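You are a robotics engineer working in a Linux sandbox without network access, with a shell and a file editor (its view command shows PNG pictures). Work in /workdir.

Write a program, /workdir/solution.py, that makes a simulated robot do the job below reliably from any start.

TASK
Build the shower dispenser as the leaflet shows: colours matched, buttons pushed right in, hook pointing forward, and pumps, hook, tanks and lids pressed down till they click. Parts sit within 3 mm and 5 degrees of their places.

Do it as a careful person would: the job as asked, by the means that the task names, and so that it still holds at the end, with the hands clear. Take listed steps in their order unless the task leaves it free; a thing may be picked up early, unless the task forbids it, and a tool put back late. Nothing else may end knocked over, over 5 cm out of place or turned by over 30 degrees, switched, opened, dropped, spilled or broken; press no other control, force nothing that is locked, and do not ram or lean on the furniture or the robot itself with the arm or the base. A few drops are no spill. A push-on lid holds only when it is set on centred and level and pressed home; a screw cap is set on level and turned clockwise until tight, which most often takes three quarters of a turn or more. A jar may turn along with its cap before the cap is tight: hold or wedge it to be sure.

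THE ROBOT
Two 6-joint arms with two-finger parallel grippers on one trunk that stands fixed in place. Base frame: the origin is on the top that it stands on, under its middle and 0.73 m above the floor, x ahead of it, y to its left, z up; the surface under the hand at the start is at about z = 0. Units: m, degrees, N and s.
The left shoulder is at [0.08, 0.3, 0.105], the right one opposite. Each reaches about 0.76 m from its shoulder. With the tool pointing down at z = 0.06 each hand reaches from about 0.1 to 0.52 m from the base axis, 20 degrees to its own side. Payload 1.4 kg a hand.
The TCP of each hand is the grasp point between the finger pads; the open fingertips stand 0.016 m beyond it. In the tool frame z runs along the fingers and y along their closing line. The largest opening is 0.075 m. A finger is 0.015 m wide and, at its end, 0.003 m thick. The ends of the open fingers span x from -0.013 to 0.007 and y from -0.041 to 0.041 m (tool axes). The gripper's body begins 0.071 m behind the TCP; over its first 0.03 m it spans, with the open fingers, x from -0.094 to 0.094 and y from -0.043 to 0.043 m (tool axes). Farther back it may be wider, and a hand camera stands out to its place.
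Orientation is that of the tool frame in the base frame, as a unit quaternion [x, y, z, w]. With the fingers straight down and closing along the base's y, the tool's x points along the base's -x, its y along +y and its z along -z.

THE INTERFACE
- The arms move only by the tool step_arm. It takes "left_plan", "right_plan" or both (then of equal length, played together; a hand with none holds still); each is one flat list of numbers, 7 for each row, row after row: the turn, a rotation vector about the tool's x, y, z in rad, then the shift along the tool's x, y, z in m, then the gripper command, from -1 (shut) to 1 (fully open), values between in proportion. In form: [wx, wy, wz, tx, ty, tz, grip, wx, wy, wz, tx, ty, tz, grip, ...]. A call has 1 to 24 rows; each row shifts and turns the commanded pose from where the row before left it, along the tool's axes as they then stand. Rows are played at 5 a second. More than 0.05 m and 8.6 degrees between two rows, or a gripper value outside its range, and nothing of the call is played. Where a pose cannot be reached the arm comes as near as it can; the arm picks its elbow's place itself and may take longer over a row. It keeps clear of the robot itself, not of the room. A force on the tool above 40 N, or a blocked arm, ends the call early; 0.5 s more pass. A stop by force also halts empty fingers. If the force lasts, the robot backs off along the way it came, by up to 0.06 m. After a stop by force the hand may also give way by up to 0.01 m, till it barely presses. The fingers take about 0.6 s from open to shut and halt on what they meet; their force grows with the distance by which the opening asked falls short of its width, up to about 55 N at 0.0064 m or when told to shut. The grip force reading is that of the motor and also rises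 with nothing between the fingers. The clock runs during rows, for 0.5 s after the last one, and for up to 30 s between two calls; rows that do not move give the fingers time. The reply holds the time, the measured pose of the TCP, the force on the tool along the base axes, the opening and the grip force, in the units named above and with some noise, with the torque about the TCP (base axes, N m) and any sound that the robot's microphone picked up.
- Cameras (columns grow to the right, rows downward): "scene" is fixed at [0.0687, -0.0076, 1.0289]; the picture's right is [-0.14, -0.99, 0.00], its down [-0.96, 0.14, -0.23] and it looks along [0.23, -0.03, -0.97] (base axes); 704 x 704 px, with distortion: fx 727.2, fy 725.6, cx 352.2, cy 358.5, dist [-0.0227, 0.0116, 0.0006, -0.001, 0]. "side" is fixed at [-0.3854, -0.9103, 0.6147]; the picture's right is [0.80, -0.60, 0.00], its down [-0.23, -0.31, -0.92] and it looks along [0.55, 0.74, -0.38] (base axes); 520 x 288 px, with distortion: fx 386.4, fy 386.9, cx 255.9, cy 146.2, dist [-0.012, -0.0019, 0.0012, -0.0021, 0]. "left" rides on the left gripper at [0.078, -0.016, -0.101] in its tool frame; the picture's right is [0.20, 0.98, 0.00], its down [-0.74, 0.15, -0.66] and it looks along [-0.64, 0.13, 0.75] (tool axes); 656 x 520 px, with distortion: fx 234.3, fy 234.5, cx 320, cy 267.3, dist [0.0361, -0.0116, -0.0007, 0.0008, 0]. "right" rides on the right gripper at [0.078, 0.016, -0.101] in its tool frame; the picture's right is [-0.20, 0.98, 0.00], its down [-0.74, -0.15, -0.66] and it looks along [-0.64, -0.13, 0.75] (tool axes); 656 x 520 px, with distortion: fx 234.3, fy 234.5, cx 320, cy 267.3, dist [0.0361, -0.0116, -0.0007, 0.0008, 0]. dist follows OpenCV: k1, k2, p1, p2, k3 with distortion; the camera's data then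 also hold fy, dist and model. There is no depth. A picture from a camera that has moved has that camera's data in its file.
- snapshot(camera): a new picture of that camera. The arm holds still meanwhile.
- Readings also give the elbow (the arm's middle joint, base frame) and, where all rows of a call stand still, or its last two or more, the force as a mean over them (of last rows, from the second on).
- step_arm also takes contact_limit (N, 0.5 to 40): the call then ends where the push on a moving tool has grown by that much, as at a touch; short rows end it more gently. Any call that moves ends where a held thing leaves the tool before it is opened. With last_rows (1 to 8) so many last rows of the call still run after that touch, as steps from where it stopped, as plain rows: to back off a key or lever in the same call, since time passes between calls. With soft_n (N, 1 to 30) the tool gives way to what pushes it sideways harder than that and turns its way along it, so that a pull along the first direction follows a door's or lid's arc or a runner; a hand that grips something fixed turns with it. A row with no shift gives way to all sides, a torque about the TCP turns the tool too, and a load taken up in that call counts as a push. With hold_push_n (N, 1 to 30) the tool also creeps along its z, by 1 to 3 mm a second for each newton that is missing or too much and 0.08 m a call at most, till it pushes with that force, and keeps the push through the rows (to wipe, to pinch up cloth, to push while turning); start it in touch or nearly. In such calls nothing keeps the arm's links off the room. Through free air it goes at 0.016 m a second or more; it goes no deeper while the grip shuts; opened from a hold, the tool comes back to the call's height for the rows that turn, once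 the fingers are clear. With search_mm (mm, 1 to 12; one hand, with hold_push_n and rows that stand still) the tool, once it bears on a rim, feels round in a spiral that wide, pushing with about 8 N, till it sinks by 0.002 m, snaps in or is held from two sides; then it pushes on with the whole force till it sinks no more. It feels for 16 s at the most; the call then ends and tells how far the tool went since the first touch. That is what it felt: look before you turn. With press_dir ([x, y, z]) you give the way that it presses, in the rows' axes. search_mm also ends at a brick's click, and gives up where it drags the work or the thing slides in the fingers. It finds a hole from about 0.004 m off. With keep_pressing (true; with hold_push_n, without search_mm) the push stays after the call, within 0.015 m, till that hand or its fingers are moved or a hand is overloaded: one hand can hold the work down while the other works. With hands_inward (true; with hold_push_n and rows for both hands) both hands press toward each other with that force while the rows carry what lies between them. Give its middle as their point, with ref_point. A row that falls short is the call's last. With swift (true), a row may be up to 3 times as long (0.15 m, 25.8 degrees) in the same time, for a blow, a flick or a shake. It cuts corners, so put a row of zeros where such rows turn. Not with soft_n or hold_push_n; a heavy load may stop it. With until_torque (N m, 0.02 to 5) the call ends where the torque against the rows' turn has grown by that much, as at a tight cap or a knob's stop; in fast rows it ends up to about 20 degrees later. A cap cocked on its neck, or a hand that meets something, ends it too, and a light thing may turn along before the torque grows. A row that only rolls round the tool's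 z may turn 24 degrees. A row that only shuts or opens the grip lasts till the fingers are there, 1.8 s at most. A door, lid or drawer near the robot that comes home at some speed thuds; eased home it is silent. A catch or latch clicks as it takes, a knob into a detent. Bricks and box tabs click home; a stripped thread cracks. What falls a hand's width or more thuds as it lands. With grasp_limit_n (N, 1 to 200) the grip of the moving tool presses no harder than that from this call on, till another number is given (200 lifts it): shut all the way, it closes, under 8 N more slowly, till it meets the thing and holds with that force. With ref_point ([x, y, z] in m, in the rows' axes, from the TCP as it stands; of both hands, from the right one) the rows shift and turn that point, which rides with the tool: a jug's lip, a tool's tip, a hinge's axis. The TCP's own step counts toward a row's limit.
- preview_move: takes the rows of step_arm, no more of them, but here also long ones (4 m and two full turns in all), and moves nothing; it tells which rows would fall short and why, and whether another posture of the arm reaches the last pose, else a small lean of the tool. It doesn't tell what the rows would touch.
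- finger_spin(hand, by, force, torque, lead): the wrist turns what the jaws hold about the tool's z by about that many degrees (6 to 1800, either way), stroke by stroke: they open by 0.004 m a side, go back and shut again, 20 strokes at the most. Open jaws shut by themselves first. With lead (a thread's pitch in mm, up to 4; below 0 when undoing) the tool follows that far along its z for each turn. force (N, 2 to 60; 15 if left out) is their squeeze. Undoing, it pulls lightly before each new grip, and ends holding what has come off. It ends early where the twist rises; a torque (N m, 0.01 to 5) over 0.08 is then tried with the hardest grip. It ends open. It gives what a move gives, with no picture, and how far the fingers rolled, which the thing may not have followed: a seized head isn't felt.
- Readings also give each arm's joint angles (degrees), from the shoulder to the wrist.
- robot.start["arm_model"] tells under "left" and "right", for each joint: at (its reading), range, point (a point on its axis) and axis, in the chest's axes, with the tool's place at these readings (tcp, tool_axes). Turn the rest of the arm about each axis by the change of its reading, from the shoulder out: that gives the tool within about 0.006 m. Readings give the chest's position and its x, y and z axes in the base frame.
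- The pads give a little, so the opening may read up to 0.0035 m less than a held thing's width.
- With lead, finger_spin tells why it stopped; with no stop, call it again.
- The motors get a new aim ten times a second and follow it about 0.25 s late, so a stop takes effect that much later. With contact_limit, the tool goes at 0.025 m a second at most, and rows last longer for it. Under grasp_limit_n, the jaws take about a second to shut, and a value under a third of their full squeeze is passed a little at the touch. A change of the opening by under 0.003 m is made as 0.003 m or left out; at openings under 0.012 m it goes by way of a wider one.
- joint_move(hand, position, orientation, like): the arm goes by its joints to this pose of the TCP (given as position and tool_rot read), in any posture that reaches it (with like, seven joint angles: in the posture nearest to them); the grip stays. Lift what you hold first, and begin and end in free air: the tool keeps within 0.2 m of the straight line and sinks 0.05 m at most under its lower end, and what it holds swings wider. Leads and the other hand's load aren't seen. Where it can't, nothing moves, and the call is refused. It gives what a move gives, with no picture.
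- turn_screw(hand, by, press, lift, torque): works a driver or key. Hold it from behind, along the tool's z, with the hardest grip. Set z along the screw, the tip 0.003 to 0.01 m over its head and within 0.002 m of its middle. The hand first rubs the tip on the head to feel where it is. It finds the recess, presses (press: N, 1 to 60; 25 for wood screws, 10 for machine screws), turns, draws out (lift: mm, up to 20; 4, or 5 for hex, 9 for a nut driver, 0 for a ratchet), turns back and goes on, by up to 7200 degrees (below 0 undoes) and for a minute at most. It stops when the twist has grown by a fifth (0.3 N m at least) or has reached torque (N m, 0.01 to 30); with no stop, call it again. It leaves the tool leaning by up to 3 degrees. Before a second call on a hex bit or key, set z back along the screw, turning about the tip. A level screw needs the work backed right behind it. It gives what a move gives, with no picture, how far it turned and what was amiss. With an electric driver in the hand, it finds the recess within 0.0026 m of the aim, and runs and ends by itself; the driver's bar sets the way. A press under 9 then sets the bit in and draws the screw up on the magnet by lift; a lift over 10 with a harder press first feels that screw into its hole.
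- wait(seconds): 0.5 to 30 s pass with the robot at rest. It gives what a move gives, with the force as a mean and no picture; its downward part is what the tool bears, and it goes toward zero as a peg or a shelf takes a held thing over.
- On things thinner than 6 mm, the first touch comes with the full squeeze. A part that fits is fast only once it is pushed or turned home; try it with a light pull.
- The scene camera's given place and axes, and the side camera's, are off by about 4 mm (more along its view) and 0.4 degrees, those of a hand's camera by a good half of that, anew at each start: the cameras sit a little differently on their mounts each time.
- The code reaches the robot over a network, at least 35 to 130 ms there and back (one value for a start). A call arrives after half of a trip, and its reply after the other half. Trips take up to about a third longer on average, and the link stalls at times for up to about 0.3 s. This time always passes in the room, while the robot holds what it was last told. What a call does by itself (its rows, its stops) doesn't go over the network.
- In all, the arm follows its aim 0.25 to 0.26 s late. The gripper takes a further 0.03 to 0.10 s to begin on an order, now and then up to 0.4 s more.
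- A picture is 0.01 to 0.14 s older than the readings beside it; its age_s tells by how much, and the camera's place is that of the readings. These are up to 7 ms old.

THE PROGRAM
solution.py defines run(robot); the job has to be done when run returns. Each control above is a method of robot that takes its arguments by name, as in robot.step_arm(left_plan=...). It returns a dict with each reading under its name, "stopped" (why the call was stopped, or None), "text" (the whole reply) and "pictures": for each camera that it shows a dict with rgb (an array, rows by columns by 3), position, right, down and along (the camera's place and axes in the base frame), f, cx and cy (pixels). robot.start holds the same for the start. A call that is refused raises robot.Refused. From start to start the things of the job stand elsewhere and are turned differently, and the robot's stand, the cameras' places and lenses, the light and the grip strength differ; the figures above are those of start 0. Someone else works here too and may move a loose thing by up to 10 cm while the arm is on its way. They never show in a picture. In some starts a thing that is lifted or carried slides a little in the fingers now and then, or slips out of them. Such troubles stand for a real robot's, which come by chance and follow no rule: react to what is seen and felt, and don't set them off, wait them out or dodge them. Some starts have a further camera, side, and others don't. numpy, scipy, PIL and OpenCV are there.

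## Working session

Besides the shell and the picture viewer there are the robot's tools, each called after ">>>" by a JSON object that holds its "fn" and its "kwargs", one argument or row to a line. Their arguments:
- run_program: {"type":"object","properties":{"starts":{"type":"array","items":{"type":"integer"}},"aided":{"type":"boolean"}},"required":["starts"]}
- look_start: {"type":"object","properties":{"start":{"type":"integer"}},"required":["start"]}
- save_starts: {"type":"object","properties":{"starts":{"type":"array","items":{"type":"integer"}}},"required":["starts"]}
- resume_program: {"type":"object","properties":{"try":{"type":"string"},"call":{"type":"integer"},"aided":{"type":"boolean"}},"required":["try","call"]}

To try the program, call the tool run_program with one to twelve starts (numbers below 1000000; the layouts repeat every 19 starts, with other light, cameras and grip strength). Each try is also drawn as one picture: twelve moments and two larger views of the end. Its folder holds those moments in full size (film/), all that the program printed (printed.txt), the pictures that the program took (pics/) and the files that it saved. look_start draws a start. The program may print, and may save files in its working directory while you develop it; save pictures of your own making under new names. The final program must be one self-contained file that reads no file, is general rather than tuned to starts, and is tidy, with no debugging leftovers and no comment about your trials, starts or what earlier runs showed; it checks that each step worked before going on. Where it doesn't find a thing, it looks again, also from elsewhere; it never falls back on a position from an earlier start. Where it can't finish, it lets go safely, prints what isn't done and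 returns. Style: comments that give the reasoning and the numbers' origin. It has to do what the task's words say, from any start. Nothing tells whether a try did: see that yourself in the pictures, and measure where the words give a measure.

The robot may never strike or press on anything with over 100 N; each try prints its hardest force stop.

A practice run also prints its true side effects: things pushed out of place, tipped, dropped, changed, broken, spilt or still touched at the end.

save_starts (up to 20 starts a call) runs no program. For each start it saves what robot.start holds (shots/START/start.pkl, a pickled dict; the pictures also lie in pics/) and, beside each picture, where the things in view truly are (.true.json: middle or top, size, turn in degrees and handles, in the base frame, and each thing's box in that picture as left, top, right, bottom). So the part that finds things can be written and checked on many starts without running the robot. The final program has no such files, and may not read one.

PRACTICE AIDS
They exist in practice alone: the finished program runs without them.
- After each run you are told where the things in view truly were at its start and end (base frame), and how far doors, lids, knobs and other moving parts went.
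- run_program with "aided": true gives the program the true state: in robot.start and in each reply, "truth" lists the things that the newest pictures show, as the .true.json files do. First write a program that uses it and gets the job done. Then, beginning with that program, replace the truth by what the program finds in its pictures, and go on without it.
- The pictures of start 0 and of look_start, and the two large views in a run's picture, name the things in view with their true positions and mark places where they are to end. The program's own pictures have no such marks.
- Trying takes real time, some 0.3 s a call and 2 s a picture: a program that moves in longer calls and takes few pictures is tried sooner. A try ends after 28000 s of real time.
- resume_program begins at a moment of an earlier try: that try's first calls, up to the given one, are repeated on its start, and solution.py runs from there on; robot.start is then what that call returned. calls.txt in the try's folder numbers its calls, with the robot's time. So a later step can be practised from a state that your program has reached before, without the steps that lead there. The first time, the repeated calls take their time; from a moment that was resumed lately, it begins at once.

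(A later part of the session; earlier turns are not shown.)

```bash
cd /workdir && cat runs/012_start21/trace.txt | cut -c1-200
```

```text
  10   28.7   reg left True 0.77/596 x2 [ 0.27 -2.57  1.56 -0.31 -4.65 -2.36] 0.1s
  13   35.5   reg left True 0.83/397 x2 [ 1.25  0.33  0.36 -2.52 -0.70 -5.23] 0.1s
  17   48.2   reg left True 0.87/442 x2 [ 0.37 -0.29  0.51 -2.90 -0.63  1.69] 0.1s
  20   59.1   reg left True 0.74/593 x2 [ 0.37 -0.22  0.14 -0.48 -1.20 -1.42] 0.1s
  25   75.7   reg right True 0.74/622 x2 [ 0.67 -0.83  4.01 -2.31  5.09  0.56] 0.1s
  27   81.2   reg right True 0.93/387 x2 [-0.13  0.05 -0.09 -0.54  1.24 -1.33] 0.1s
  31   93.6   reg right True 0.88/443 x2 [-0.23 -0.39 -0.16 -1.10  1.45  2.55] 0.1s
  34  101.3   reg right True 0.74/604 x2 [ 0.14 -0.21 -0.16 -0.06 -0.36 -0.66] 0.1s
  36  109.7 ADVANCE ['pump', 'pump', 'pump']
  37  109.7   review False lost [] missing [] 8.3s
  37  109.7  pick pump [-24. 210.  24.] up[-1. -0.  0.] cost 2.6 left lean 40 w24 0.9s true [-25. 209.  24.] tilt 90 yaw -171.0, est-true [ 0.7  0.6 -0.2]
  37  109.7  pick pump [ 16. 254.  24.] up[-1. -0. -0.] cost 2.6 left lean 40 w24 0.9s true [ 15. 253.  24.] tilt 90 yaw -88.0, est-true [ 0.8  0.5 -0.2]
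  37  109.7  pick pump [ 109. -363.   17.] up[-0.97 -0.05  0.23] cost 2.6 right lean 31 w24 0.9s true [ 108. -363.   17.] tilt 75 yaw -142.0, est-true [ 0.8 -0.3 -0.4]
  37  109.7  pick pump [-24. 210.  24.] up[-1. -0.  0.] cost 2.6 left lean 40 w24 0.0s true [-25. 209.  24.] tilt 90 yaw -171.0, est-true [ 0.7  0.6 -0.2]
  40  129.0   reg left True 0.95/60 x2 [-0.08 -0.44  0.10 -2.07  0.94  0.18] 0.1s
  40  129.0   review True lost ['pink tank', 'green tank'] missing [] 0.7s
  40  129.0  pick pump [-25. 209.  24.] up[-1.  0. -0.] cost 2.0 left lean 40 w24 0.0s true [-25. 209.  24.] tilt 90 yaw -171.0, est-true [ 0.4  0.2 -0. ]
  41  132.1   settle x1 0.7 [ 0.20 -0.08  0.63 -1.71  0.08 -1.03]
  42  134.1   glide [ 0.74 -0.31 -0.62] F [0.1 1.1 2.7]
  43  136.5   fingers 0.0 -> 22.7 55.0
  44  138.5   glide [-2.35 -0.94 -4.2 ] F [-0.8  0.3 -2.4]
  45  138.5   reg left True 0.94/50 x2 [ 0.06 -0.05 -0.05  0.14 -0.15  0.30] 0.1s
  45  138.5   hand 0.79/51 [ 0.14 -0.34  0.16 -0.22 -0.11 -1.32] gap 22.7
  45  138.5     true [-27. 209.  67.] tilt 90 yaw -174.0, est-true [-0.4  0.2 -0.3]
  45  138.5  place SEAT [  8. -51.  75.] up[0. 0. 1.] lean 50
  48  146.8   reg left True 0.92/290 x2 [ 0.38  0.11  0.30 -0.12 -1.61  1.93] 0.2s
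  48  146.8   hand 0.54/51 [ 0.06  1.47  0.08  0.60 -0.03 -0.10] gap 22.7
  48  146.8     true [  7. -49. 107.] tilt 0 yaw -175.0, est-true [0.7 0.  1.8]
  53  158.3   settle x5 0.1 [ 0.01  0.10 -0.15  0.05  0.02 -0.25]
  54  158.3   reg left True 0.90/294 x2 [ 0.03  0.02 -0.12  0.56 -0.41  0.07] 0.1s
  54  158.3   hand 0.51/51 [ 0.01 -0.94  0.02 -0.02 -0.04 -0.36] gap 22.7
  54  158.3     true [  7. -50.  87.] tilt 1 yaw -175.0, est-true [ 0.4 -0.6  1.8]
  54  158.3  gate [-0.17  0.82  0.19  0.02  0.45  0.83]
  55  161.0   glide [-0.42 -1.01  1.26] F [ 1.5 -0.2  2.2]
  57  162.2   reg left True 0.91/297 x2 [ 0.05  0.06  0.10 -0.02 -0.02  0.67] 0.1s
  57  162.2   hand 0.43/43 [-0.02 -0.01 -0.02  0.05 -0.02 -0.08] gap 22.7
  57  162.2     true [  7. -51.  74.] tilt 0 yaw -175.0, est-true [ 0.4 -0.3  2.1]
  57  162.2  sink True [-0.09 -0.34  1.06]
  58  164.6   fingers 31.0 -> 30.8 0.0
  59  167.4   glide [-0.66  2.34 -6.11] F [ 0.   1.2 -3.3]
  59  167.4 ADVANCE ['pump', 'pump', 'pump']
  59  167.4  push pump right cost 1.8 lean 10 0.1s
  64  187.1   reg right True 0.93/261 x2 [ 0.15 -0.27  0.23 -0.10 -1.04 -0.77] 0.1s
  64  187.1 TROUBLE the pump is not in its seat
  64  187.1 ADVANCE ['pump', 'pump', 'pump']
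  67  196.5   review False lost [] missing ['pump'] 0.9s
  67  196.5  pick pump [ 16. 253.  24.] up[-1. -0. -0.] cost 2.5 left lean 40 w24 0.9s true [ 15. 253.  24.] tilt 90 yaw -88.0, est-true [0.9 0.1 0.3]
  67  196.5  pick pump [ 109. -363.   17.] up[-0.97 -0.05  0.23] cost 2.6 right lean 31 w24 0.9s true [ 108. -363.   17.] tilt 75 yaw -142.0, est-true [ 0.8 -0.3 -0.4]
  67  196.5  pick pump [ 16. 253.  24.] up[-1. -0. -0.] cost 2.5 left lean 40 w24 0.0s true [ 15. 253.  24.] tilt 90 yaw -88.0, est-true [0.9 0.1 0.3]
  70  205.6   reg left False 0.88/31 x6 [ 0.15 -0.17 -0.01 -0.88 -1.16 -0.79] 0.2s
  70  205.6   review True lost [] missing ['pump'] 0.5s
  70  205.6  pick pump [ 14. 256.  24.] up[-1. -0.  0.] cost 1.9 left lean 40 w24 0.0s true [ 15. 253.  24.] tilt 90 yaw -88.0, est-true [-0.8  2.6 -0.1]
  71  208.4   settle x1 0.1 [ 0.08 -0.39 -0.02 -0.13  0.03 -0.12]
  72  210.4   glide [ 1.35 -0.34  0.92] F [0.4 0.3 2.5]
  73  212.8   fingers 0.0 -> 23.0 54.8
  74  214.8   glide [-3.05  0.07 -3.95] F [ 1.2  1.  -3.6]
  75  214.8   reg left False 0.73/35 x6 [ 0.00 -0.00 -0.00 -0.00 -0.00 -0.00] 0.2s
  75  214.8   hand 0.68/53 [ 0.09  0.41  0.08  0.08 -0.15 -0.39] gap 23.0
  75  214.8     true [ 11. 254.  65.] tilt 89 yaw -85.0, est-true [-1.6  1.5 -0.3]
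  75  214.8  place SEAT [  8. -51.  75.] up[0. 0. 1.] lean 50
  78  224.7   reg left True 0.92/295 x2 [ 0.23 -0.03  0.22 -0.65 -0.40  1.21] 0.1s
  78  224.7   hand 0.57/53 [ 0.13 -0.22  0.14  0.09 -0.06 -0.08] gap 23.0
  78  224.7     true [  6. -52. 106.] tilt 1 yaw -180.0, est-true [-0.2  0.2  1.7]
  86  242.9   settle x8 4.2 [-0.52  2.26 -0.87 10.72  0.12 -5.04]
  87  242.9   reg left True 0.92/293 x2 [-0.50  0.46 -0.10  3.04  1.39 -3.05] 0.2s
  87  242.9   hand 0.59/53 [ 0.07  0.64  0.07  0.21  0.10  0.05] gap 22.7
  87  242.9     true [ 11. -52. 102.] tilt 3 yaw -180.0, est-true [-0.3  0.2  2.3]
  90  248.7   glide [ 2.75 -0.5  17.78] F [-1.4 -2.2  6.4]
  91  250.5   glide [-0.23 -0.46  3.9 ] F [-1.1  1.7 -2.7]
  91  250.5 TROUBLE the left arm is held up
  92  250.5   reg left True 0.92/297 x2 [ 0.33 -0.26  0.10 -3.44 -0.64  2.54] 0.1s
  92  250.5   hand 0.52/53 [-0.01  1.43  0.00  0.26 -0.08  0.39] gap 23.0
  92  250.5     true [  7. -51. 108.] tilt 0 yaw -179.0, est-true [0.5 0.3 1.8]
  92  250.5  place stage [-100.  -50.   24.] up[-1.  0.  0.] lean 42
  95  259.5   reg left True 0.80/350 x2 [ 0.02  0.23  0.11  0.69  1.47 -0.43] 0.2s
  95  259.5   hand 0.71/53 [ 0.10 -2.05  0.09 -0.36 -0.08 -0.53] gap 23.0
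  95  259.5     true [-99. -48.  69.] tilt 93 yaw -130.0, est-true [-0.8  0.6  0.7]
  96  261.7   glide [ 0.79  2.63 -4.04] F [-0.7  0.   2. ]
  97  263.3   glide [1.05 0.47 1.2 ] F [-1.6  2.8  7. ]
  98  264.9   fingers 31.0 -> 30.8 0.1
  99  267.3   glide [0.35 0.95 0.02] F [ 0.1 -0.3 -2.4]
  99  267.3 ADVANCE ['pump', 'pump', 'pump']
 102  277.8   review False lost [] missing ['pump'] 0.8s
 102  277.8  pick pump [-94. -46.  24.] up[-1. -0. -0.] cost 1.7 left lean 50 w24 0.0s true [-95. -46.  24.] tilt 90 yaw 61.0, est-true [ 0.6  0.3 -0.2]
 102  277.8  pick pump [ 109. -363.   17.] up[-0.97 -0.05  0.23] cost 2.6 right lean 31 w24 0.9s true [ 108. -363.   17.] tilt 76 yaw -142.0, est-true [ 0.8 -0.3 -0.4]
 102  277.8  pick pump [ 109. -363.   17.] up[-0.97 -0.05  0.23] cost 2.6 right lean 31 w24 0.0s true [ 108. -363.   17.] tilt 76 yaw -142.0, est-true [ 0.8 -0.3 -0.4]
 105  286.0   reg right False 0.66/20 x6 [ 0.13 -0.07 -0.11  0.35 -0.70  0.29] 0.2s
 105  286.0   review True lost [] missing ['pump'] 0.5s
 105  286.0  pick pump [ 109. -372.   12.] up[-1.  0.  0.] cost 3.5 right lean 0 w24 0.0s true [ 108. -363.   17.] tilt 76 yaw -142.0, est-true [ 0.6 -8.5 -5.1]
 107  289.5   reg right False 0.70/20 x6 [ 0.00 -0.00 -0.00  0.00 -0.00  0.00] 0.2s
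 107  289.5   review True lost [] missing ['pump'] 0.3s
 107  289.5  pick pump [ 105. -363.   17.] up[-0.97  0.02  0.23] cost 2.3 right lean 29 w24 0.0s true [ 108. -363.   17.] tilt 76 yaw -142.0, est-true [-2.7 -0.1  0.1]
 109  293.6   reg right False 0.63/21 x6 [ 0.00 -0.00 -0.00  0.00 -0.00  0.00] 0.2s
 109  293.6   review True lost [] missing ['pump'] 0.3s
 109  293.6  pick pump [ 109. -372.   12.] up[-1. -0.  0.] cost 3.0 right lean 20 w24 0.0s true [ 108. -363.   17.] tilt 76 yaw -142.0, est-true [ 0.8 -9.3 -5.1]
 111  299.8   settle x2 0.5 [ 0.32 -0.12 -0.08  0.21 -0.26 -0.58]
 112  301.6   glide [0.74 0.43 0.41] F [ 0.2 -0.2  1.7]
 113  304.2   fingers 0.0 -> 22.7 55.3
 114  306.2   glide [ 0.08 -0.4  -2.82] F [ 0.6  0.1 -3.4]
 115  306.2   reg right False 0.60/19 x6 [ 0.00 -0.00 -0.00  0.00 -0.00  0.00] 0.2s
 115  306.2   hand 0.65/46 [-0.01 14.40 -0.03  4.62  0.07 -7.57] gap 22.7
 115  306.2     true [ 108. -363.   60.] tilt 75 yaw -141.0, est-true [-0.8 -3.1 -1.1]
 115  306.2  place stage [-100.   40.   24.] up[-1.  0.  0.] lean 35
 118  314.1   reg right True 0.78/366 x2 [ 0.23  0.12 -0.10  0.81 -1.38  1.10] 0.1s
 118  314.1   hand 0.48/47 [-0.00 -0.13  0.01  0.18  0.01 -0.18] gap 22.7
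 118  314.1     true [-100.   38.   71.] tilt 90 yaw -60.0, est-true [ 0.2 -0.5  0.4]
 119  316.6   glide [-0.81 -0.44 -1.56] F [ 1.  -0.2  1.6]
 120  318.2   glide [-0.43  0.59  2.08] F [ 0.1 -4.5  5.9]
 121  320.0   fingers 31.0 -> 30.8 0.1
 122  322.6   glide [-0.1  -1.23 -3.54] F [ 1.8 -1.4 -2.1]
 122  322.6  pick pump [-100.   40.   24.] up[-1.  0.  0.] cost 1.7 right lean 50 w24 0.0s true [-100.   41.   24.] tilt 90 yaw -59.0, est-true [ 0. -1.  0.]
 124  324.6   reg right True 0.67/215 x2 [-0.13  0.18 -0.18  0.52  0.39  0.10] 0.1s
 124  324.6   review True lost [] missing ['pump'] 0.2s
 124  324.6  pick pump [-98.  42.  24.] up[-1. -0.  0.] cost 1.1 right lean 50 w24 0.0s true [-100.   41.   24.] tilt 90 yaw -59.0, est-true [2.2 1.  0.1]
 126  329.4   settle x2 0.7 [ 0.17 -0.10  0.11  0.43  0.55 -0.27]
 127  331.4   glide [-0.47  0.49  1.  ] F [0.  0.3 2.3]
 128  333.8   fingers 0.0 -> 22.7 55.3
 129  335.8   glide [-0.1  -2.78 -3.02] F [ 0.1  0.1 -2.8]
 130  335.8   reg right True 0.70/183 x2 [-0.11  0.07 -0.07  0.36  0.32 -0.06] 0.1s
 130  335.8   hand 0.63/58 [ 0.12  0.78  0.10  0.70  0.14 -0.85] gap 22.7
 130  335.8     true [-100.   38.   65.] tilt 89 yaw -58.0, est-true [0.8 0.9 0.3]
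 130  335.8  place SEAT [ 8. 13. 75.] up[0. 0. 1.] lean 39
 133  343.7   reg right True 0.90/274 x2 [ 0.14 -0.04  0.43  0.39 -0.41 -0.03] 0.2s
 133  343.7   hand 0.68/60 [-0.20 -0.13 -0.16  1.04 -0.02 -1.26] gap 22.7
 133  343.7     true [  3.  14. 108.] tilt 1 yaw 138.0, est-true [ 0.2 -0.3  1.3]
 138  355.1   settle x5 1.0 [ 0.07 -0.16  0.10 -1.88 -0.21  0.86]
 139  355.1   reg right True 0.89/263 x2 [-0.08  0.03 -0.02  0.53  0.32 -0.06] 0.1s
 139  355.1   hand 0.50/60 [-0.01  0.06 -0.01  0.44  0.02 -0.53] gap 22.7
 139  355.1     true [ 7. 13. 86.] tilt 1 yaw 138.0, est-true [-0.1  0.   1.2]
 139  355.1  gate [ 0.02  0.07 -0.07 -0.55 -0.13 -0.80]
 140  357.8   glide [-0.27  0.6   0.33] F [-0.5  1.9  3.2]
 142  359.0   reg right True 0.87/257 x2 [-0.25 -0.00  0.18  1.22  0.59  1.72] 0.1s
 142  359.0   hand 0.51/55 [-0.04 -0.23 -0.03  0.14  0.05 -0.30] gap 22.7
 142  359.0     true [ 7. 13. 74.] tilt 0 yaw 138.0, est-true [0.2 0.  1.5]
 142  359.0  sink True [-0.25  0.01  0.47]
 143  361.4   fingers 31.0 -> 30.8 0.1
 144  364.4   glide [-2.06 -0.43 -4.74] F [ 0.1  1.3 -1.6]
 144  364.4 ADVANCE ['pump', 'pump', 'pump']
 144  364.4  push pump left cost 2.0 lean 15 0.1s
 149  383.5   reg left True 0.92/326 x2 [-0.26 -0.28 -0.28 -1.87 -0.70 -1.18] 0.1s
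 149  383.5   measure 3.5 0.52/38 [ 0.00 -0.05  0.01 -0.43  0.57  3.52] true [ 7. 13. 56.] tilt 0 yaw 136.0, est-true [0.1 0.6 2.5]
 150  386.6   settle x1 0.1 [ 0.22  0.04 -0.05  0.04 -0.07  0.13]
 151  387.9   glide [ 1.07 -0.72  0.89] F [ 1.1 -0.5  4.3]
 152  389.6   bear 6 [1.04 0.32 0.07] F [ 2.1 -2.3  6.9] lag 1.7
 153  391.2   bear 12 [ 1.    0.97 -1.17] F [ 0.8 -1.8 12.9] lag 3.0
 154  392.8   bear 18 [ 0.1   0.81 -2.05] F [ 0.7 -1.  17.4] lag 4.5
 155  394.3   bear 24 [-1.36  2.52 -4.31] F [ 0.4  0.8 23.3] lag 6.1
 156  395.9   TEXT heard: snap
 156  395.9   bear 30 [-2.43  2.8  -8.48] F [ 1.2 -2.  29.1] lag 7.4
 157  397.6   bear 36 [-2.65  3.43 -9.  ] F [ 2.9 -2.4 38.1] lag 9.0
 159  401.5   glide [1.26 0.39 3.14] F [-4.8  3.8 -2.1]
 160  401.5   reg left True 0.92/330 x2 [ 0.01 -0.02  0.17 -0.13 -0.45 -0.43] 0.1s
 160  401.5   measure 1.4 0.45/38 [-0.44 -0.22  0.03 -0.08  0.30  1.36] true [ 7. 13. 55.] tilt 0 yaw 136.0, est-true [0.4 0.3 1.4]
 160  401.5 ADVANCE ['pump', 'pump']
 163  410.7   review False lost [] missing ['pump'] 0.9s
 163  410.7  pick pump [-94. -46.  24.] up[-1. -0.  0.] cost 1.6 left lean 50 w24 0.0s true [-95. -46.  24.] tilt 90 yaw 61.0, est-true [1.1 0.4 0.3]
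 163  410.7  pick pump [-94. -46.  24.] up[-1. -0.  0.] cost 1.6 left lean 50 w24 0.0s true [-95. -46.  24.] tilt 90 yaw 61.0, est-true [1.1 0.4 0.3]
 167  423.6   reg left True 0.79/251 x2 [-0.23  0.26  0.37  1.05  2.57  1.28] 0.2s
 167  423.6   review True lost [] missing ['pump'] 0.2s
 167  423.6  pick pump [-93. -47.  24.] up[-1.  0.  0.] cost 1.0 left lean 50 w24 0.0s true [-95. -46.  24.] tilt 90 yaw 61.0, est-true [ 1.8 -0.6  0.1]
 170  431.1   settle x3 1.3 [-0.05  0.09 -0.14  0.49 -1.05  1.40]
 171  433.1   glide [-0.46  0.5  -0.15] F [0.3 0.5 2.6]
 172  435.5   fingers 0.0 -> 22.7 55.4
 173  437.5   glide [-1.16  0.91 -1.94] F [ 0.3 -0.1 -1.9]
 174  437.5   reg left True 0.76/229 x2 [ 0.03  0.06  0.04  0.51 -0.02  0.22] 0.1s
 174  437.5   hand 0.74/57 [ 0.09  0.44  0.09  1.07 -0.11 -1.56] gap 22.7
 174  437.5     true [-96. -45.  67.] tilt 90 yaw 59.0, est-true [ 0.4 -0.2  0.4]
 174  437.5  place SEAT [  8. -51.  75.] up[0. 0. 1.] lean 40
 177  445.5   reg left True 0.87/327 x2 [ 0.06  0.19 -0.26 -0.61  0.46 -0.69] 0.2s
 177  445.5   hand 0.67/57 [ 0.07 -0.17  0.06  0.60 -0.08 -0.80] gap 22.7
 177  445.5     true [  7. -51. 107.] tilt 0 yaw -156.0, est-true [0.1 0.2 2. ]
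 183  459.0   TEXT heard: snap
 185  463.4   settle x8 3.3 [-0.88  1.64 -0.59  8.49  2.06 -8.18]
 186  463.4   reg left True 0.88/320 x2 [-0.35  0.40 -0.11  2.90  0.45 -1.97] 0.1s
 186  463.4   hand 0.51/57 [-0.00 -0.16  0.01  0.31 -0.04 -0.37] gap 22.7
 186  463.4     true [ 11. -53. 102.] tilt 3 yaw -156.0, est-true [-0.6  0.2  1.8]
 194  481.7   settle x8 4.6 [-0.78  2.18 -0.67 10.08  0.95 -6.90]
 195  481.7   reg left True 0.88/317 x2 [-0.54  0.22 -0.44  2.43  1.69 -2.54] 0.2s
 195  481.7   hand 0.54/58 [-0.11  0.45 -0.10  0.25  0.04  0.00] gap 22.7
 195  481.7     true [ 12. -53. 102.] tilt 3 yaw -156.0, est-true [-0.2  0.4  1.7]
 203  500.1   settle x8 7.3 [-0.42  2.30 -0.78 11.47  2.14 -4.83]
 204  500.1   reg left True 0.87/315 x2 [-0.58  0.23 -0.60  3.49  1.07 -2.78] 0.2s
 204  500.1   hand 0.54/58 [-0.08 -1.04 -0.03 -0.04 -0.01 -0.31] gap 22.7
 204  500.1     true [ 15. -52. 102.] tilt 2 yaw -156.0, est-true [-0.3 -0.4  1.9]
 204  500.1  gate [-1.74 -1.49  0.38  6.56 -3.19 15.91]
 205  503.2   glide [ 6.65 -0.27 27.68] F [-1.9 -0.8 34. ]
 206  504.8   bear 4 [ 9.04  1.14 28.75] F [-0.2  2.  26.2] lag 23.9
 207  506.4   bear 7 [ 8.76  1.31 28.1 ] F [ 0.1  1.8 29.3] lag 26.0
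 209  508.2   reg left True 0.87/313 x2 [ 0.95 -0.76  1.36 -10.27 -2.08  4.84] 0.1s
 209  508.2   hand 0.52/58 [-0.03 -0.41 -0.01  0.00 -0.00 -0.06] gap 22.7
 209  508.2     true [ 16. -52. 101.] tilt 2 yaw -156.0, est-true [-1.1  0.1  3.4]
 209  508.2  sink False [ 7.42 -0.88 29.44]
 210  510.1   glide [ 4.76 -1.99 16.59] F [ 1.3 -5.5  3.8]
 213  514.9   glide [-0.78 -2.85 13.6 ] F [-4.7 -0.5  7.4]
 214  516.7   glide [ 4.22 -2.21  7.31] F [-0.5 -0.1 -2.4]
 214  516.7 TROUBLE the left arm is held up
 215  516.7   reg left True 0.87/317 x2 [ 0.37 -0.02 -0.20  1.08 -1.08  1.99] 0.2s
 215  516.7   hand 0.60/58 [-0.07 -0.20 -0.03 -0.02  0.03  0.00] gap 22.7
 215  516.7     true [ 14. -52. 115.] tilt 1 yaw -155.0, est-true [-0.5  0.4  2.5]
 215  516.7  place stage [-80. 340.  35.] up[0. 0. 1.] lean 41
 219  532.8   reg left True 0.89/102 x2 [ 0.73  0.45  0.48  2.83 -2.02 -0.87] 0.1s
 219  532.8   hand 0.77/58 [-0.08  0.31 -0.03  0.03  0.03  0.12] gap 22.7
 219  532.8     true [-77. 339.  95.] tilt 2 yaw 144.0, est-true [-0.3  0.   2. ]
 220  535.3   glide [-0.63 -2.82 -3.7 ] F [ 0.3 -0.7  2.6]
 221  536.9   glide [ 0.37 -2.76  2.88] F [-2.6  1.6  6.9]
 222  538.7   fingers 31.0 -> 30.8 0.0
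 223  541.7   glide [2.76 4.83 3.14] F [-1.3  0.8 -2.1]
 223  541.7 ADVANCE ['pump', 'pump']
 225  546.5   review False lost [] missing ['pump'] 0.9s
 225  546.5  pick pump [-80. 340.  35.] up[0. 0. 1.] cost 1.1 left lean 20 w24 0.0s true [-79. 336.  35.] tilt 0 yaw 145.0, est-true [-1.  4.  0.]
 225  546.5  pick pump [-80. 340.  35.] up[0. 0. 1.] cost 1.1 left lean 20 w24 0.0s true [-79. 336.  35.] tilt 0 yaw 145.0, est-true [-1.  4.  0.]
 227  552.2   reg left True 0.77/42 x2 [-0.13 -0.17 -0.15 -0.46  0.27  0.88] 0.1s
 227  552.2   review True lost [] missing ['pump'] 0.3s
 227  552.2  pick pump [-79. 337.  35.] up[0. 0. 1.] cost 0.5 left lean 20 w24 0.0s true [-79. 336.  35.] tilt 0 yaw 145.0, est-true [0.  0.5 0. ]
 229  557.4   settle x2 0.9 [-0.56  0.08  0.09  0.30  0.60  0.54]
 230  559.6   glide [ 0.27 -0.2   0.8 ] F [-0.8  0.3  2.2]
 231  562.2   fingers 0.0 -> 22.7 54.9
 232  564.6   glide [2.93 1.88 6.62] F [-0.3 -0.2 -3. ]
 233  564.6   reg left True 0.80/41 x3 [ 0.04  0.01  0.04  0.06 -0.19 -0.10] 0.1s
 233  564.6   hand 0.84/50 [ 0.23  0.11  0.07 -0.26 -0.10  0.45] gap 22.7
 233  564.6     true [-76. 339.  97.] tilt 2 yaw 145.0, est-true [ 0.2  0.3 -0.5]
 233  564.6  place SEAT [ 7. 77. 75.] up[0. 0. 1.] lean 20
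 237  577.6   reg left True 0.88/229 x2 [ 0.32  0.31  0.08  0.45 -1.71 -0.32] 0.1s
 237  577.6   hand 0.64/50 [ 0.10  0.05  0.02 -0.01 -0.00 -0.04] gap 22.7
 237  577.6     true [ 10.  76. 109.] tilt 0 yaw -140.0, est-true [-0.7  0.4  1.1]
 238  580.2   settle x1 0.4 [ 0.97 -0.24  0.64 -2.39  0.71  5.93]
 239  580.2   reg left True 0.86/203 x2 [ 0.08  0.03 -0.03  0.26 -0.19  0.14] 0.1s
 239  580.2   hand 0.75/43 [ 0.14 -3.41  0.06 -0.61 -0.04  0.11] gap 22.7
 239  580.2     true [ 8. 77. 81.] tilt 1 yaw -141.0, est-true [-0.9 -0.6  0.3]
 243  589.3   settle x4 1.0 [-0.05  0.06  0.08 -0.68 -0.05 -1.10]
 244  589.3   reg left True 0.86/210 x2 [-0.02 -0.04 -0.00 -0.03 -0.00 -0.22] 0.1s
 244  589.3   hand 0.62/50 [-0.06 -0.45 -0.05  0.06  0.02 -0.10] gap 22.7
 244  589.3     true [ 7. 77. 89.] tilt 3 yaw -140.0, est-true [-0.5 -0.6  0. ]
 245  591.8   settle x1 0.7 [ 0.08  0.01  0.25 -0.66 -0.24  3.02]
 246  591.8   reg left True 0.86/200 x2 [ 0.02  0.03 -0.00  0.21  0.09  0.15] 0.1s
 246  591.8   hand 0.71/50 [ 0.20  3.80  0.08  0.51 -0.02 -0.02] gap 22.7
 246  591.8     true [ 9. 78. 85.] tilt 4 yaw -141.0, est-true [-0.3 -0.1  0.1]
 246  591.8  gate [ 0.41 -3.85 -0.15  1.44  0.18 -2.91]
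 247  594.1   glide [-0.1   0.22  7.22] F [-2.6 -5.2  7.5]
 248  595.8   bear 4 [-2.27 -0.26  2.52] F [-1.5  3.2 -0.7] lag 1.6
 249  597.3   bear 7 [-3.31 -1.19 -2.75] F [ 1.  -0.4  1.6] lag 2.7
 251  598.5   reg left True 0.83/196 x2 [-0.02 -0.05  0.01  0.90  0.43  0.40] 0.1s
 251  598.5   hand 0.75/39 [-0.15  0.19 -0.04  0.07  0.04  0.08] gap 22.7
 251  598.5     true [ 7. 77. 72.] tilt 1 yaw -141.0, est-true [ 0.4 -0.3  0.5]
 251  598.5  sink True [-0.09 -0.28 -2.51]
 252  600.6   fingers 31.0 -> 30.8 0.0
 253  603.5   glide [ 3.38 -0.66  0.95] F [-0.5  1.1 -3.1]
 253  603.5 ADVANCE ['pump', 'pump']
 253  603.5  push pump left cost 1.4 lean 15 0.1s
 255  607.4   reg left True 0.85/362 x2 [-0.14 -0.01  0.22 -0.26 -0.13 -0.84] 0.2s
 255  607.4   measure 2.8 0.53/38 [-0.37  0.03 -0.02 -0.02  0.55  2.75] true [ 7. 77. 56.] tilt 0 yaw -140.0, est-true [0.5 0.5 1.8]
 258  614.7   settle x3 0.4 [-0.02  0.07 -0.19  0.62 -0.02  1.11]
 259  616.1   glide [ 1.12 -0.83  1.37] F [ 1.2 -1.4  3.8]
 260  617.7   bear 6 [-0.29 -1.87  0.85] F [1.1 0.  4.9] lag 1.3
 261  619.2   bear 12 [-1.25 -1.41 -0.3 ] F [0.5 0.  8.5] lag 2.5
 262  620.9   bear 18 [-1.15 -1.32 -1.3 ] F [ 1.8 -0.7 17.9] lag 3.8
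 263  622.5   TEXT heard: snap
 263  622.5   bear 24 [-2.48  0.71 -3.45] F [ 1.1  0.6 23.1] lag 5.0
 264  624.1   bear 30 [-3.51  1.32 -6.96] F [ 2.6 -1.4 29.2] lag 6.2
 265  625.7   bear 36 [-3.6   2.35 -7.56] F [ 1.3 -2.  37.1] lag 7.8
 267  629.5   glide [ 1.28  0.22 -0.22] F [-0.4 -0.5 -2.5]
 268  629.5   reg left True 0.85/365 x2 [-0.08 -0.00 -0.09  0.05  0.37  0.08] 0.2s
 268  629.5 TROUBLE the pump is not in its seat
 268  629.5 ADVANCE ['pump', 'pump']
 271  637.6   review False lost [] missing ['pump', 'pump'] 0.8s
 271  637.6 TROUBLE missing
 271  637.6 ADVANCE ['pump', 'pump']
 272  637.6   review False lost [] missing ['pump', 'pump'] 0.8s
 272  637.6 TROUBLE missing
 272  637.6 ADVANCE ['pump', 'pump']
 273  637.6   review False lost [] missing ['pump', 'pump'] 0.9s
 273  637.6 Traceback (most recent call last):
  File "solution.py", line 1902, in run
    try: job.work(); T('DONE')
         ~~~~~~~~^^
  File "solution.py", line 1815, in work
    self.advance(waiting)
    ~~~~~~~~~~~~^^^^^^^^^
  File "solution.py", line 1842, in g
    r=f(*a,**k)
  File "solution.py", line 1790, in advance
    raise Trouble("missing")
<run_path>.Trouble: missing
```

```bash
cd /workdir && cat runs/012_start19/trace.txt | cut -c1-200 | grep -v "^ *[0-9]* *[0-9.]*     true" | head -200
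```

```text
  10   28.7   reg left True 0.72/583 x2 [-2.54 -2.81  0.64 -10.64 -12.69  2.67] 0.2s
  13   35.4   reg left True 0.83/372 x2 [ 1.05  0.52  0.59  2.32 -0.72 -3.38] 0.1s
  17   47.8   reg left True 0.87/421 x2 [ 0.50  0.15  0.73 -2.18 -1.75  3.44] 0.1s
  20   59.0   reg left True 0.76/540 x2 [ 0.45  0.10  0.01  0.49 -0.61 -2.34] 0.1s
  25   75.3   reg right True 0.73/610 x2 [ 1.84 -0.84  2.43  2.25 -9.63 -0.34] 0.1s
  28   82.1   reg right True 0.93/364 x2 [ 0.42  0.15  0.09 -1.41  5.50 -3.16] 0.1s
  32   95.5   reg right True 0.84/449 x2 [-0.24  0.26 -0.12 -0.40  3.52  3.06] 0.1s
  35  103.0   reg right True 0.71/604 x2 [-0.13 -0.25 -0.34 -0.41  0.29 -1.32] 0.1s
  37  111.1 ADVANCE ['pump', 'pump', 'pump']
  38  111.1   review False lost [] missing [] 6.9s
  38  111.1  pick pump [171. 258.  12.] up[-1.  0.  0.] cost 4.1 left lean 0 w24 1.0s true [170. 257.  12.] tilt 90 yaw 53.0, est-true [ 1.2  0.6 -0.2]
  38  111.1  pick pump [ 19. 205.  24.] up[-1.  0.  0.] cost 4.2 left lean 15 w24 1.0s true [ 18. 205.  24.] tilt 90 yaw 64.0, est-true [ 0.8  0.2 -0.2]
  38  111.1  pick pump [  39. -316.   24.] up[-1. -0. -0.] cost 3.2 right lean 40 w24 0.9s true [  38. -315.   24.] tilt 90 yaw 158.0, est-true [ 0.5 -0.5 -0.2]
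  38  111.1  pick pump [  39. -316.   24.] up[-1. -0. -0.] cost 3.2 right lean 40 w24 0.0s true [  38. -315.   24.] tilt 90 yaw 158.0, est-true [ 0.5 -0.5 -0.2]
  41  127.3   reg right False 0.55/23 x6 [-0.06 -0.04  0.26 -0.71  0.31 -0.18] 0.2s
  41  127.3   review True lost [] missing [] 0.2s
  41  127.3  pick pump [  37. -318.   24.] up[-1.  0. -0.] cost 2.4 right lean 40 w24 0.0s true [  38. -315.   24.] tilt 90 yaw 158.0, est-true [-1.5 -3.2 -0. ]
  42  129.8   settle x1 0.3 [ 0.28  0.30 -0.02  0.86 -0.21  1.18]
  43  131.8   glide [ 0.02 -0.26  0.72] F [-0.1 -0.3  1.1]
  44  134.2   fingers 0.0 -> 22.7 55.0
  45  136.2   glide [-0.71 -0.23 -0.72] F [ 0.3 -1.8 -2.3]
  46  136.2   reg right False 0.90/23 x6 [-0.00 -0.00  0.00 -0.00  0.00 -0.00] 0.2s
  46  136.2   hand 0.68/52 [-0.02  0.71  0.06  0.34  0.34 -0.10] gap 22.7
  46  136.2  place SEAT [ 8. 13. 75.] up[0. 0. 1.] lean 49
  49  146.0   reg right True 0.91/262 x2 [-0.37  0.04 -0.05  0.27  0.24  3.31] 0.2s
  49  146.0   hand 0.58/52 [-0.08  0.72 -0.07  0.61  0.02 -0.18] gap 22.7
  50  148.8   settle x1 0.7 [ 0.26  0.06 -0.12  1.11 -0.61 -1.01]
  51  148.8   reg right True 0.89/268 x2 [-0.06 -0.03  0.04  0.61  0.17  0.13] 0.1s
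  51  148.8   hand 0.49/54 [-0.02  0.65 -0.01  0.23  0.03 -0.08] gap 22.7
  51  148.8  gate [ 0.06 -0.68  0.19  0.57  0.44  2.12]
  52  151.5   glide [0.01 0.06 0.47] F [0.3 0.3 1.9]
  54  152.7   reg right True 0.88/265 x2 [ 0.08 -0.04 -0.13 -0.59 -0.54 -0.40] 0.1s
  54  152.7   hand 0.42/45 [ 0.03 -0.30  0.04 -0.00  0.02 -0.11] gap 22.7
  54  152.7  sink True [0.09 0.23 0.61]
  55  155.1   fingers 31.0 -> 30.7 0.0
  56  157.9   glide [ 0.58  0.11 -3.77] F [-0.5 -2.1 -1.7]
  56  157.9 ADVANCE ['pump', 'pump', 'pump']
  56  157.9  push pump left cost 1.9 lean 15 0.1s
  61  176.8   reg left True 0.94/322 x2 [ 0.11  0.09 -0.08 -0.25  0.40  0.35] 0.1s
  61  176.8   measure 2.9 0.51/38 [ 0.05 -0.07 -0.01 -0.45  0.67  2.93] true [ 7. 13. 56.] tilt 0 yaw 172.0, est-true [0.1 0.7 1.9]
  62  179.6   settle x1 0.8 [-0.03 -0.37  0.22 -0.93 -0.13 -1.62]
  63  181.0   glide [ 0.   -1.36  1.65] F [ 2.5 -0.4  4. ]
  64  182.6   bear 6 [0.08 0.21 0.32] F [-0.9  0.7  4.3] lag 1.8
  65  184.2   bear 12 [-0.34 -0.09 -1.09] F [ 1.1 -1.8 12.8] lag 3.3
  66  185.8   TEXT heard: snap
  66  185.8   bear 18 [-0.16  0.24 -2.5 ] F [-1.8  0.3 18.9] lag 4.8
  67  187.3   bear 24 [-1.54  1.47 -4.61] F [-0.9  0.1 23.3] lag 6.2
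  68  188.9   bear 30 [-2.21  2.23 -8.93] F [ 1.2 -2.  30. ] lag 7.5
  69  190.5   bear 36 [-2.83  2.49 -9.72] F [ 1.5 -1.9 37.1] lag 9.1
  71  194.5   glide [-1.54  1.95  2.69] F [-3.1  2.9 -3.3]
  72  194.5   reg left True 0.93/323 x2 [-0.03 -0.03 -0.06 -0.16 -0.03  0.07] 0.1s
  72  194.5 TROUBLE the pump is not in its seat
  72  194.5 ADVANCE ['pump', 'pump', 'pump']
  75  203.5   review False lost [] missing ['pump'] 0.6s
  75  203.5  pick pump [171. 258.  12.] up[-1.  0.  0.] cost 4.1 left lean 0 w24 1.0s true [170. 257.  12.] tilt 90 yaw 53.0, est-true [ 1.2  0.6 -0.2]
  75  203.5  pick pump [ 19. 205.  24.] up[-1.  0.  0.] cost 4.2 left lean 15 w24 1.0s true [ 17. 206.  24.] tilt 90 yaw 153.0, est-true [ 1.8 -0.8 -0.2]
  75  203.5  pick pump [171. 258.  12.] up[-1.  0.  0.] cost 4.1 left lean 0 w24 0.0s true [170. 257.  12.] tilt 90 yaw 53.0, est-true [ 1.2  0.6 -0.2]
  78  214.9   reg left False 0.79/23 x6 [ 0.01  0.03  0.07  0.33  0.08 -0.13] 0.2s
  78  214.9   review True lost [] missing ['pump'] 0.2s
  78  214.9  pick pump [167. 259.  12.] up[-1.  0.  0.] cost 3.4 left lean 0 w24 0.0s true [170. 257.  12.] tilt 90 yaw 53.0, est-true [-2.6  1.6 -0.2]
  80  220.0   settle x2 1.2 [ 0.31 -0.25 -0.18 -0.29 -1.09 -2.60]
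  81  221.8   glide [ 0.55 -0.23  2.91] F [0.4 0.2 1.5]
  82  224.2   fingers 0.0 -> 22.5 55.4
  83  226.2   glide [-1.51 -0.51 -4.13] F [ 0.7  0.1 -1.4]
  84  226.2   reg left False 0.98/18 x6 [ 0.00  0.00  0.00  0.00  0.00 -0.00] 0.2s
  84  226.2   hand 0.71/48 [ 0.04 -1.23 -0.10  0.08 -0.22  0.22] gap 22.5
  84  226.2  place stage [-100.   40.   24.] up[-1.  0.  0.] lean 1
  87  237.1   reg left True 0.91/283 x2 [ 0.17  0.23 -0.29  1.45 -0.46  1.29] 0.2s
  87  237.1   hand 0.58/48 [ 0.00 -0.68  0.02  0.01  0.02  0.05] gap 22.5
  88  239.4   glide [-1.52  0.01  0.7 ] F [0.2 0.5 2.2]
  89  241.0   glide [-1.24 -0.86  3.11] F [0.7 0.5 2.1]
  90  242.8   fingers 31.0 -> 31.5 0.1
  91  245.2   glide [-1.42  1.17 -1.35] F [ 0.8 -0.3 -2.2]
  91  245.2  pick pump [-100.   40.   24.] up[-1.  0.  0.] cost 1.7 right lean 50 w24 0.0s true [-102.   40.   24.] tilt 90 yaw 120.0, est-true [2. 0. 0.]
  96  266.8   reg right True 0.63/212 x7 [ 0.03  0.17 -0.41  1.21 -0.55 -0.28] 0.5s
  96  266.8   review True lost [] missing ['pump'] 0.2s
  96  266.8  pick pump [-100.   41.   24.] up[-1.  0.  0.] cost 1.0 right lean 50 w24 0.0s true [-102.   40.   24.] tilt 90 yaw 120.0, est-true [2.  0.9 0.1]
  97  269.8   settle x1 0.8 [-0.15 -0.20 -0.13 -1.24  0.24 -0.09]
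  98  271.8   glide [-0.91 -0.2  -0.57] F [-0.4  0.3  2.7]
  99  274.2   fingers 0.0 -> 22.9 55.5
 100  276.2   glide [-1.03 -1.34 -4.09] F [ 0.6 -1.4 -2.4]
 101  276.2   reg right True 0.65/175 x4 [-0.04  0.06 -0.08  0.37  0.06  0.12] 0.2s
 101  276.2   hand 0.67/56 [ 0.08  0.34  0.03  0.41  0.12 -1.61] gap 22.9
 101  276.2  place SEAT [ 8. 13. 75.] up[0. 0. 1.] lean 40
 104  284.1   reg right True 0.90/266 x2 [ 0.13  0.07  0.61  0.74  0.02 -0.31] 0.1s
 104  284.1   hand 0.75/58 [-0.25 -1.14 -0.20  0.79  0.03 -1.26] gap 22.9
 112  301.9   settle x8 4.4 [ 0.88  1.31  1.00  9.42 -2.29 -6.72]
 113  301.9   reg right True 0.90/260 x2 [ 0.16  0.60  0.21  2.91 -0.29 -1.85] 0.1s
 113  301.9   hand 0.71/58 [ 0.08  1.03  0.08  0.72  0.01 -0.27] gap 22.9
 121  319.7   settle x8 5.3 [ 0.59  2.30  0.43 10.32 -1.24 -6.26]
 122  319.7   reg right True 0.90/258 x2 [ 0.38  0.31  0.42  2.55 -1.45 -1.93] 0.1s
 122  319.7   hand 0.72/58 [ 0.16 -0.30  0.14  0.51 -0.02 -0.26] gap 22.9
 125  324.8   glide [ 7.01  2.31 18.83] F [-0.6  1.6  8.6]
 126  326.6   glide [2.04 2.14 6.81] F [ 0.4  1.  -2. ]
 126  326.6 TROUBLE the right arm is held up
 127  326.6   reg right True 0.90/268 x2 [-0.51 -0.61 -0.71 -6.54  1.09  2.98] 0.1s
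 127  326.6   hand 0.69/58 [ 0.01 -0.99 -0.01 -0.03  0.05 -0.35] gap 22.9
 127  326.6  place stage [  70. -320.   35.] up[0. 0. 1.] lean 41
 131  341.8   reg right True 0.91/206 x2 [-0.57  1.48 -0.52  6.87  0.47 -4.54] 0.2s
 131  341.8   hand 0.66/58 [ 0.24 -0.00  0.20  0.12  0.00 -0.12] gap 22.9
 132  344.5   glide [-3.09 -0.26 -5.13] F [ 0.7 -0.4  1.6]
 133  346.1   glide [-2.05  0.45  3.41] F [-1.4 -1.9  6.7]
 134  348.1   fingers 31.0 -> 30.9 0.1
 135  351.1   glide [ 2.73 -3.98  4.77] F [ 0.6  0.1 -2.9]
 135  351.1 ADVANCE ['pump', 'pump', 'pump']
 138  357.5   review False lost [] missing ['pump'] 0.6s
 138  357.5  pick pump [  70. -320.   35.] up[0. 0. 1.] cost 1.1 right lean 20 w24 0.0s true [  68. -319.   35.] tilt 0 yaw -114.0, est-true [ 2. -1.  0.]
 138  357.5  pick pump [ 19. 205.  24.] up[-1.  0.  0.] cost 4.2 left lean 15 w24 1.0s true [ 17. 205.  24.] tilt 90 yaw 153.0, est-true [ 1.8  0.2 -0.2]
 138  357.5  pick pump [  70. -320.   35.] up[0. 0. 1.] cost 1.1 right lean 20 w24 0.0s true [  68. -319.   35.] tilt 0 yaw -114.0, est-true [ 2. -1.  0.]
 140  364.8   reg right False 0.74/39 x6 [ 0.38 -0.73  0.03 -3.02 -0.75  2.50] 0.2s
 140  364.8   review True lost [] missing ['pump'] 0.5s
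 140  364.8  pick pump [  66. -319.   35.] up[-0.  0.  1.] cost 0.5 right lean 20 w24 0.0s true [  68. -319.   35.] tilt 0 yaw -114.0, est-true [-1.9 -0.5 -0. ]
 143  372.7   settle x3 1.0 [ 0.04 -0.01 -0.23  0.52 -0.64  0.59]
 144  374.9   glide [-0.21 -0.14 -1.21] F [ 2.2 -0.7  1.3]
 145  377.2   fingers 0.0 -> 22.5 54.8
 146  379.7   glide [ 4.56 -0.55  5.41] F [ 0.5  0.4 -2.8]
 147  379.7   reg right True 0.67/42 x4 [ 0.09  0.04  0.07 -0.51  0.09  1.59] 0.1s
 147  379.7   hand 0.69/48 [ 0.14 -0.75  0.03 -1.35  0.40  0.36] gap 22.5
 147  379.7  place SEAT [ 8. 13. 75.] up[0. 0. 1.] lean 21
 151  393.2   reg right True 0.93/291 x2 [-0.17  0.55  0.13  1.06  1.07 -1.20] 0.1s
 151  393.2   hand 0.66/49 [-0.24 -2.57 -0.11 -0.62  0.05  0.01] gap 22.5
 159  411.1   settle x8 6.1 [ 0.48  2.09  0.70  9.22 -0.58 -9.11]
 160  411.1   reg right True 0.92/271 x2 [ 0.27  0.60 -0.14  1.60 -0.49 -2.87] 0.1s
 160  411.1   hand 0.69/55 [-0.04 -6.61 -0.03 -0.44 -0.12  0.34] gap 22.5
 168  429.2   settle x8 8.3 [ 0.90  2.36  0.81 10.53 -1.94 -5.10]
 169  429.2   reg right True 0.90/254 x2 [ 0.55  0.46  0.44  3.90 -1.23 -3.23] 0.1s
 169  429.2   hand 0.84/55 [-0.08 -4.74 -0.04  0.45 -0.14 -0.24] gap 22.7
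 172  434.9   glide [13.56  1.8  20.13] F [-4.5 -8.2  3. ]
 173  436.7   glide [ 3.75 -2.37  7.02] F [ 0.6  0.  -1.3]
 173  436.7 TROUBLE the right arm is held up
 174  436.7   reg right True 0.93/281 x2 [-1.00 -0.92 -0.08 -4.21  1.99  7.15] 0.1s
 174  436.7   hand 0.80/56 [-0.09 -4.46 -0.03  0.63  0.08 -0.72] gap 22.7
 174  436.7  place stage [-100. -230.   35.] up[0. 0. 1.] lean 39
 176  442.5   reg right True 0.70/472 x2 [ 0.10 -0.27  0.10 -0.46 -0.35  0.24] 0.2s
 176  442.5   hand 0.73/56 [-0.02 -0.41 -0.02 -0.29 -0.05  0.20] gap 22.7
 177  444.9   TEXT right hand out of reach, approached as far as the arm can: row 7 (row 7: the arm would meet the robot's body; short by 0.007 m and 0.0 degrees)
 180  449.6   glide [-1.05  1.4   2.76] F [-0.1  0.  -3.1]
 180  449.6 TROUBLE the right arm was stopped: out of reach
 181  449.6   reg right True 0.71/496 x2 [ 0.09 -0.03  0.15 -0.20 -0.11  0.23] 0.2s
 181  449.6   hand 0.73/56 [-0.02 -0.14 -0.02 -0.11 -0.00  0.09] gap 22.7
 181  449.6  place stage [-100. -230.   35.] up[0. 0. 1.] lean 40
 183  452.7   reg right True 0.71/497 x2 [ 0.01 -0.03  0.03 -0.14  0.12  0.08] 0.2s
 183  452.7   hand 0.73/56 [-0.03  0.00 -0.02 -0.08  0.01  0.11] gap 22.7
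 184  454.9   TEXT right hand out of reach, approached as far as the arm can: row 6 (row 6: the arm would meet the robot's body; short by 0.003 m and 0.0 degrees)
 187  459.4   glide [-0.21  0.59  2.06] F [-1.4  0.1 -3.6]
 187  459.4 TROUBLE the right arm was stopped: out of reach
 188  459.4   reg right True 0.67/481 x2 [-0.01  0.00  0.06  0.04  0.01  0.03] 0.2s
 188  459.4   hand 0.74/56 [-0.00 -0.04 -0.00  0.00 -0.00 -0.00] gap 22.7
 188  459.4  place stage [-100. -230.   35.] up[0. 0. 1.] lean 40
 190  462.5   reg right True 0.69/481 x2 [-0.02  0.03 -0.03 -0.01  0.08  0.09] 0.2s
 190  462.5   hand 0.74/56 [-0.01 -0.05 -0.01 -0.01  0.01 -0.00] gap 22.7
 191  464.9   TEXT right hand out of reach, approached as far as the arm can: row 7 (row 7: the arm would meet the robot's body; short by 0.004 m and 0.0 degrees)
 194  469.6   glide [-0.16  0.57  1.99] F [ 0.8  0.2 -2.9]
 194  469.6 TROUBLE the right arm was stopped: out of reach
 195  469.6   reg right True 0.70/472 x2 [-0.04  0.05 -0.07 -0.03  0.04  0.04] 0.2s
 195  469.6   hand 0.76/56 [-0.03 -0.12 -0.01 -0.08  0.01  0.04] gap 22.7
 195  469.6  place stage [-100. -230.   35.] up[0. 0. 1.] lean 40
 197  472.6   reg right True 0.70/475 x2 [-0.03  0.00  0.01 -0.01  0.03  0.03] 0.2s
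 197  472.6   hand 0.74/56 [ 0.02  0.07  0.02  0.00 -0.01  0.04] gap 22.7
 198  474.8   TEXT right hand out of reach, approached as far as the arm can: row 6 (row 6: the arm would meet the robot's body; short by 0.004 m and 0.0 degrees)
 201  479.4   glide [-0.31  0.52  1.11] F [-1.3  0.4 -1.5]
 201  479.4 Traceback (most recent call last):
  File "solution.py", line 1902, in run
    try: job.work(); T('DONE')
         ~~~~~~~~^^
  File "solution.py", line 1814, in work
    self.recover()
    ~~~~~~~~~~~~^^
  File "solution.py", line 1806, in recover
    self.deliver(Plan(self.bench, self.arms, part, keep_free=[]), arm)
    ~~~~~~~~~~~~^^^^^^^^^^^^^^^^^^^^^^^^^^^^^^^^^^^^^^^^^^^^^^^^^^^^^^
  File "solution.py", line 1670, in deliver
    (self.set_down if station.seat is None else self.insert)(arm, station, pose)
    ~~~~~~~~~~~~~~~~~~~~~~~~~~~~~~~~~~~~~~~~~~~~~~~~~~~~~~~~^^^^^^^^^^^^^^^^^^^^
  File "solution.py", line 1683, in set_down
    arm.glide(shift(8 * MM * Z) @ tool)
    ~~~~~~~~~^^^^^^^^^^^^^^^^^^^^^^^^^^
  File "solution.py", line 1842, in g
    r=f(*a,**k)
  File "solution.py", line 1203, in glide
    self.follow(self.line(self.aimed(), goal, step)[1:])
    ~~~~~~~~~~~^^^^^^^^^^^^^^^^^^^^^^^^^^^^^^^^^^^^^^^^^
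  File "solution.py", line 1168, in follow
    self.send(aims)
    ~~~~~~~~~^^^^^^
  File "solution.py", line 1151, in send
    raise Trouble(f"the {self.hand} arm was stopped: {reply['stopped'] or 'out of reach'}")
<run_path>.Trouble: the right arm was stopped: out of reach
```

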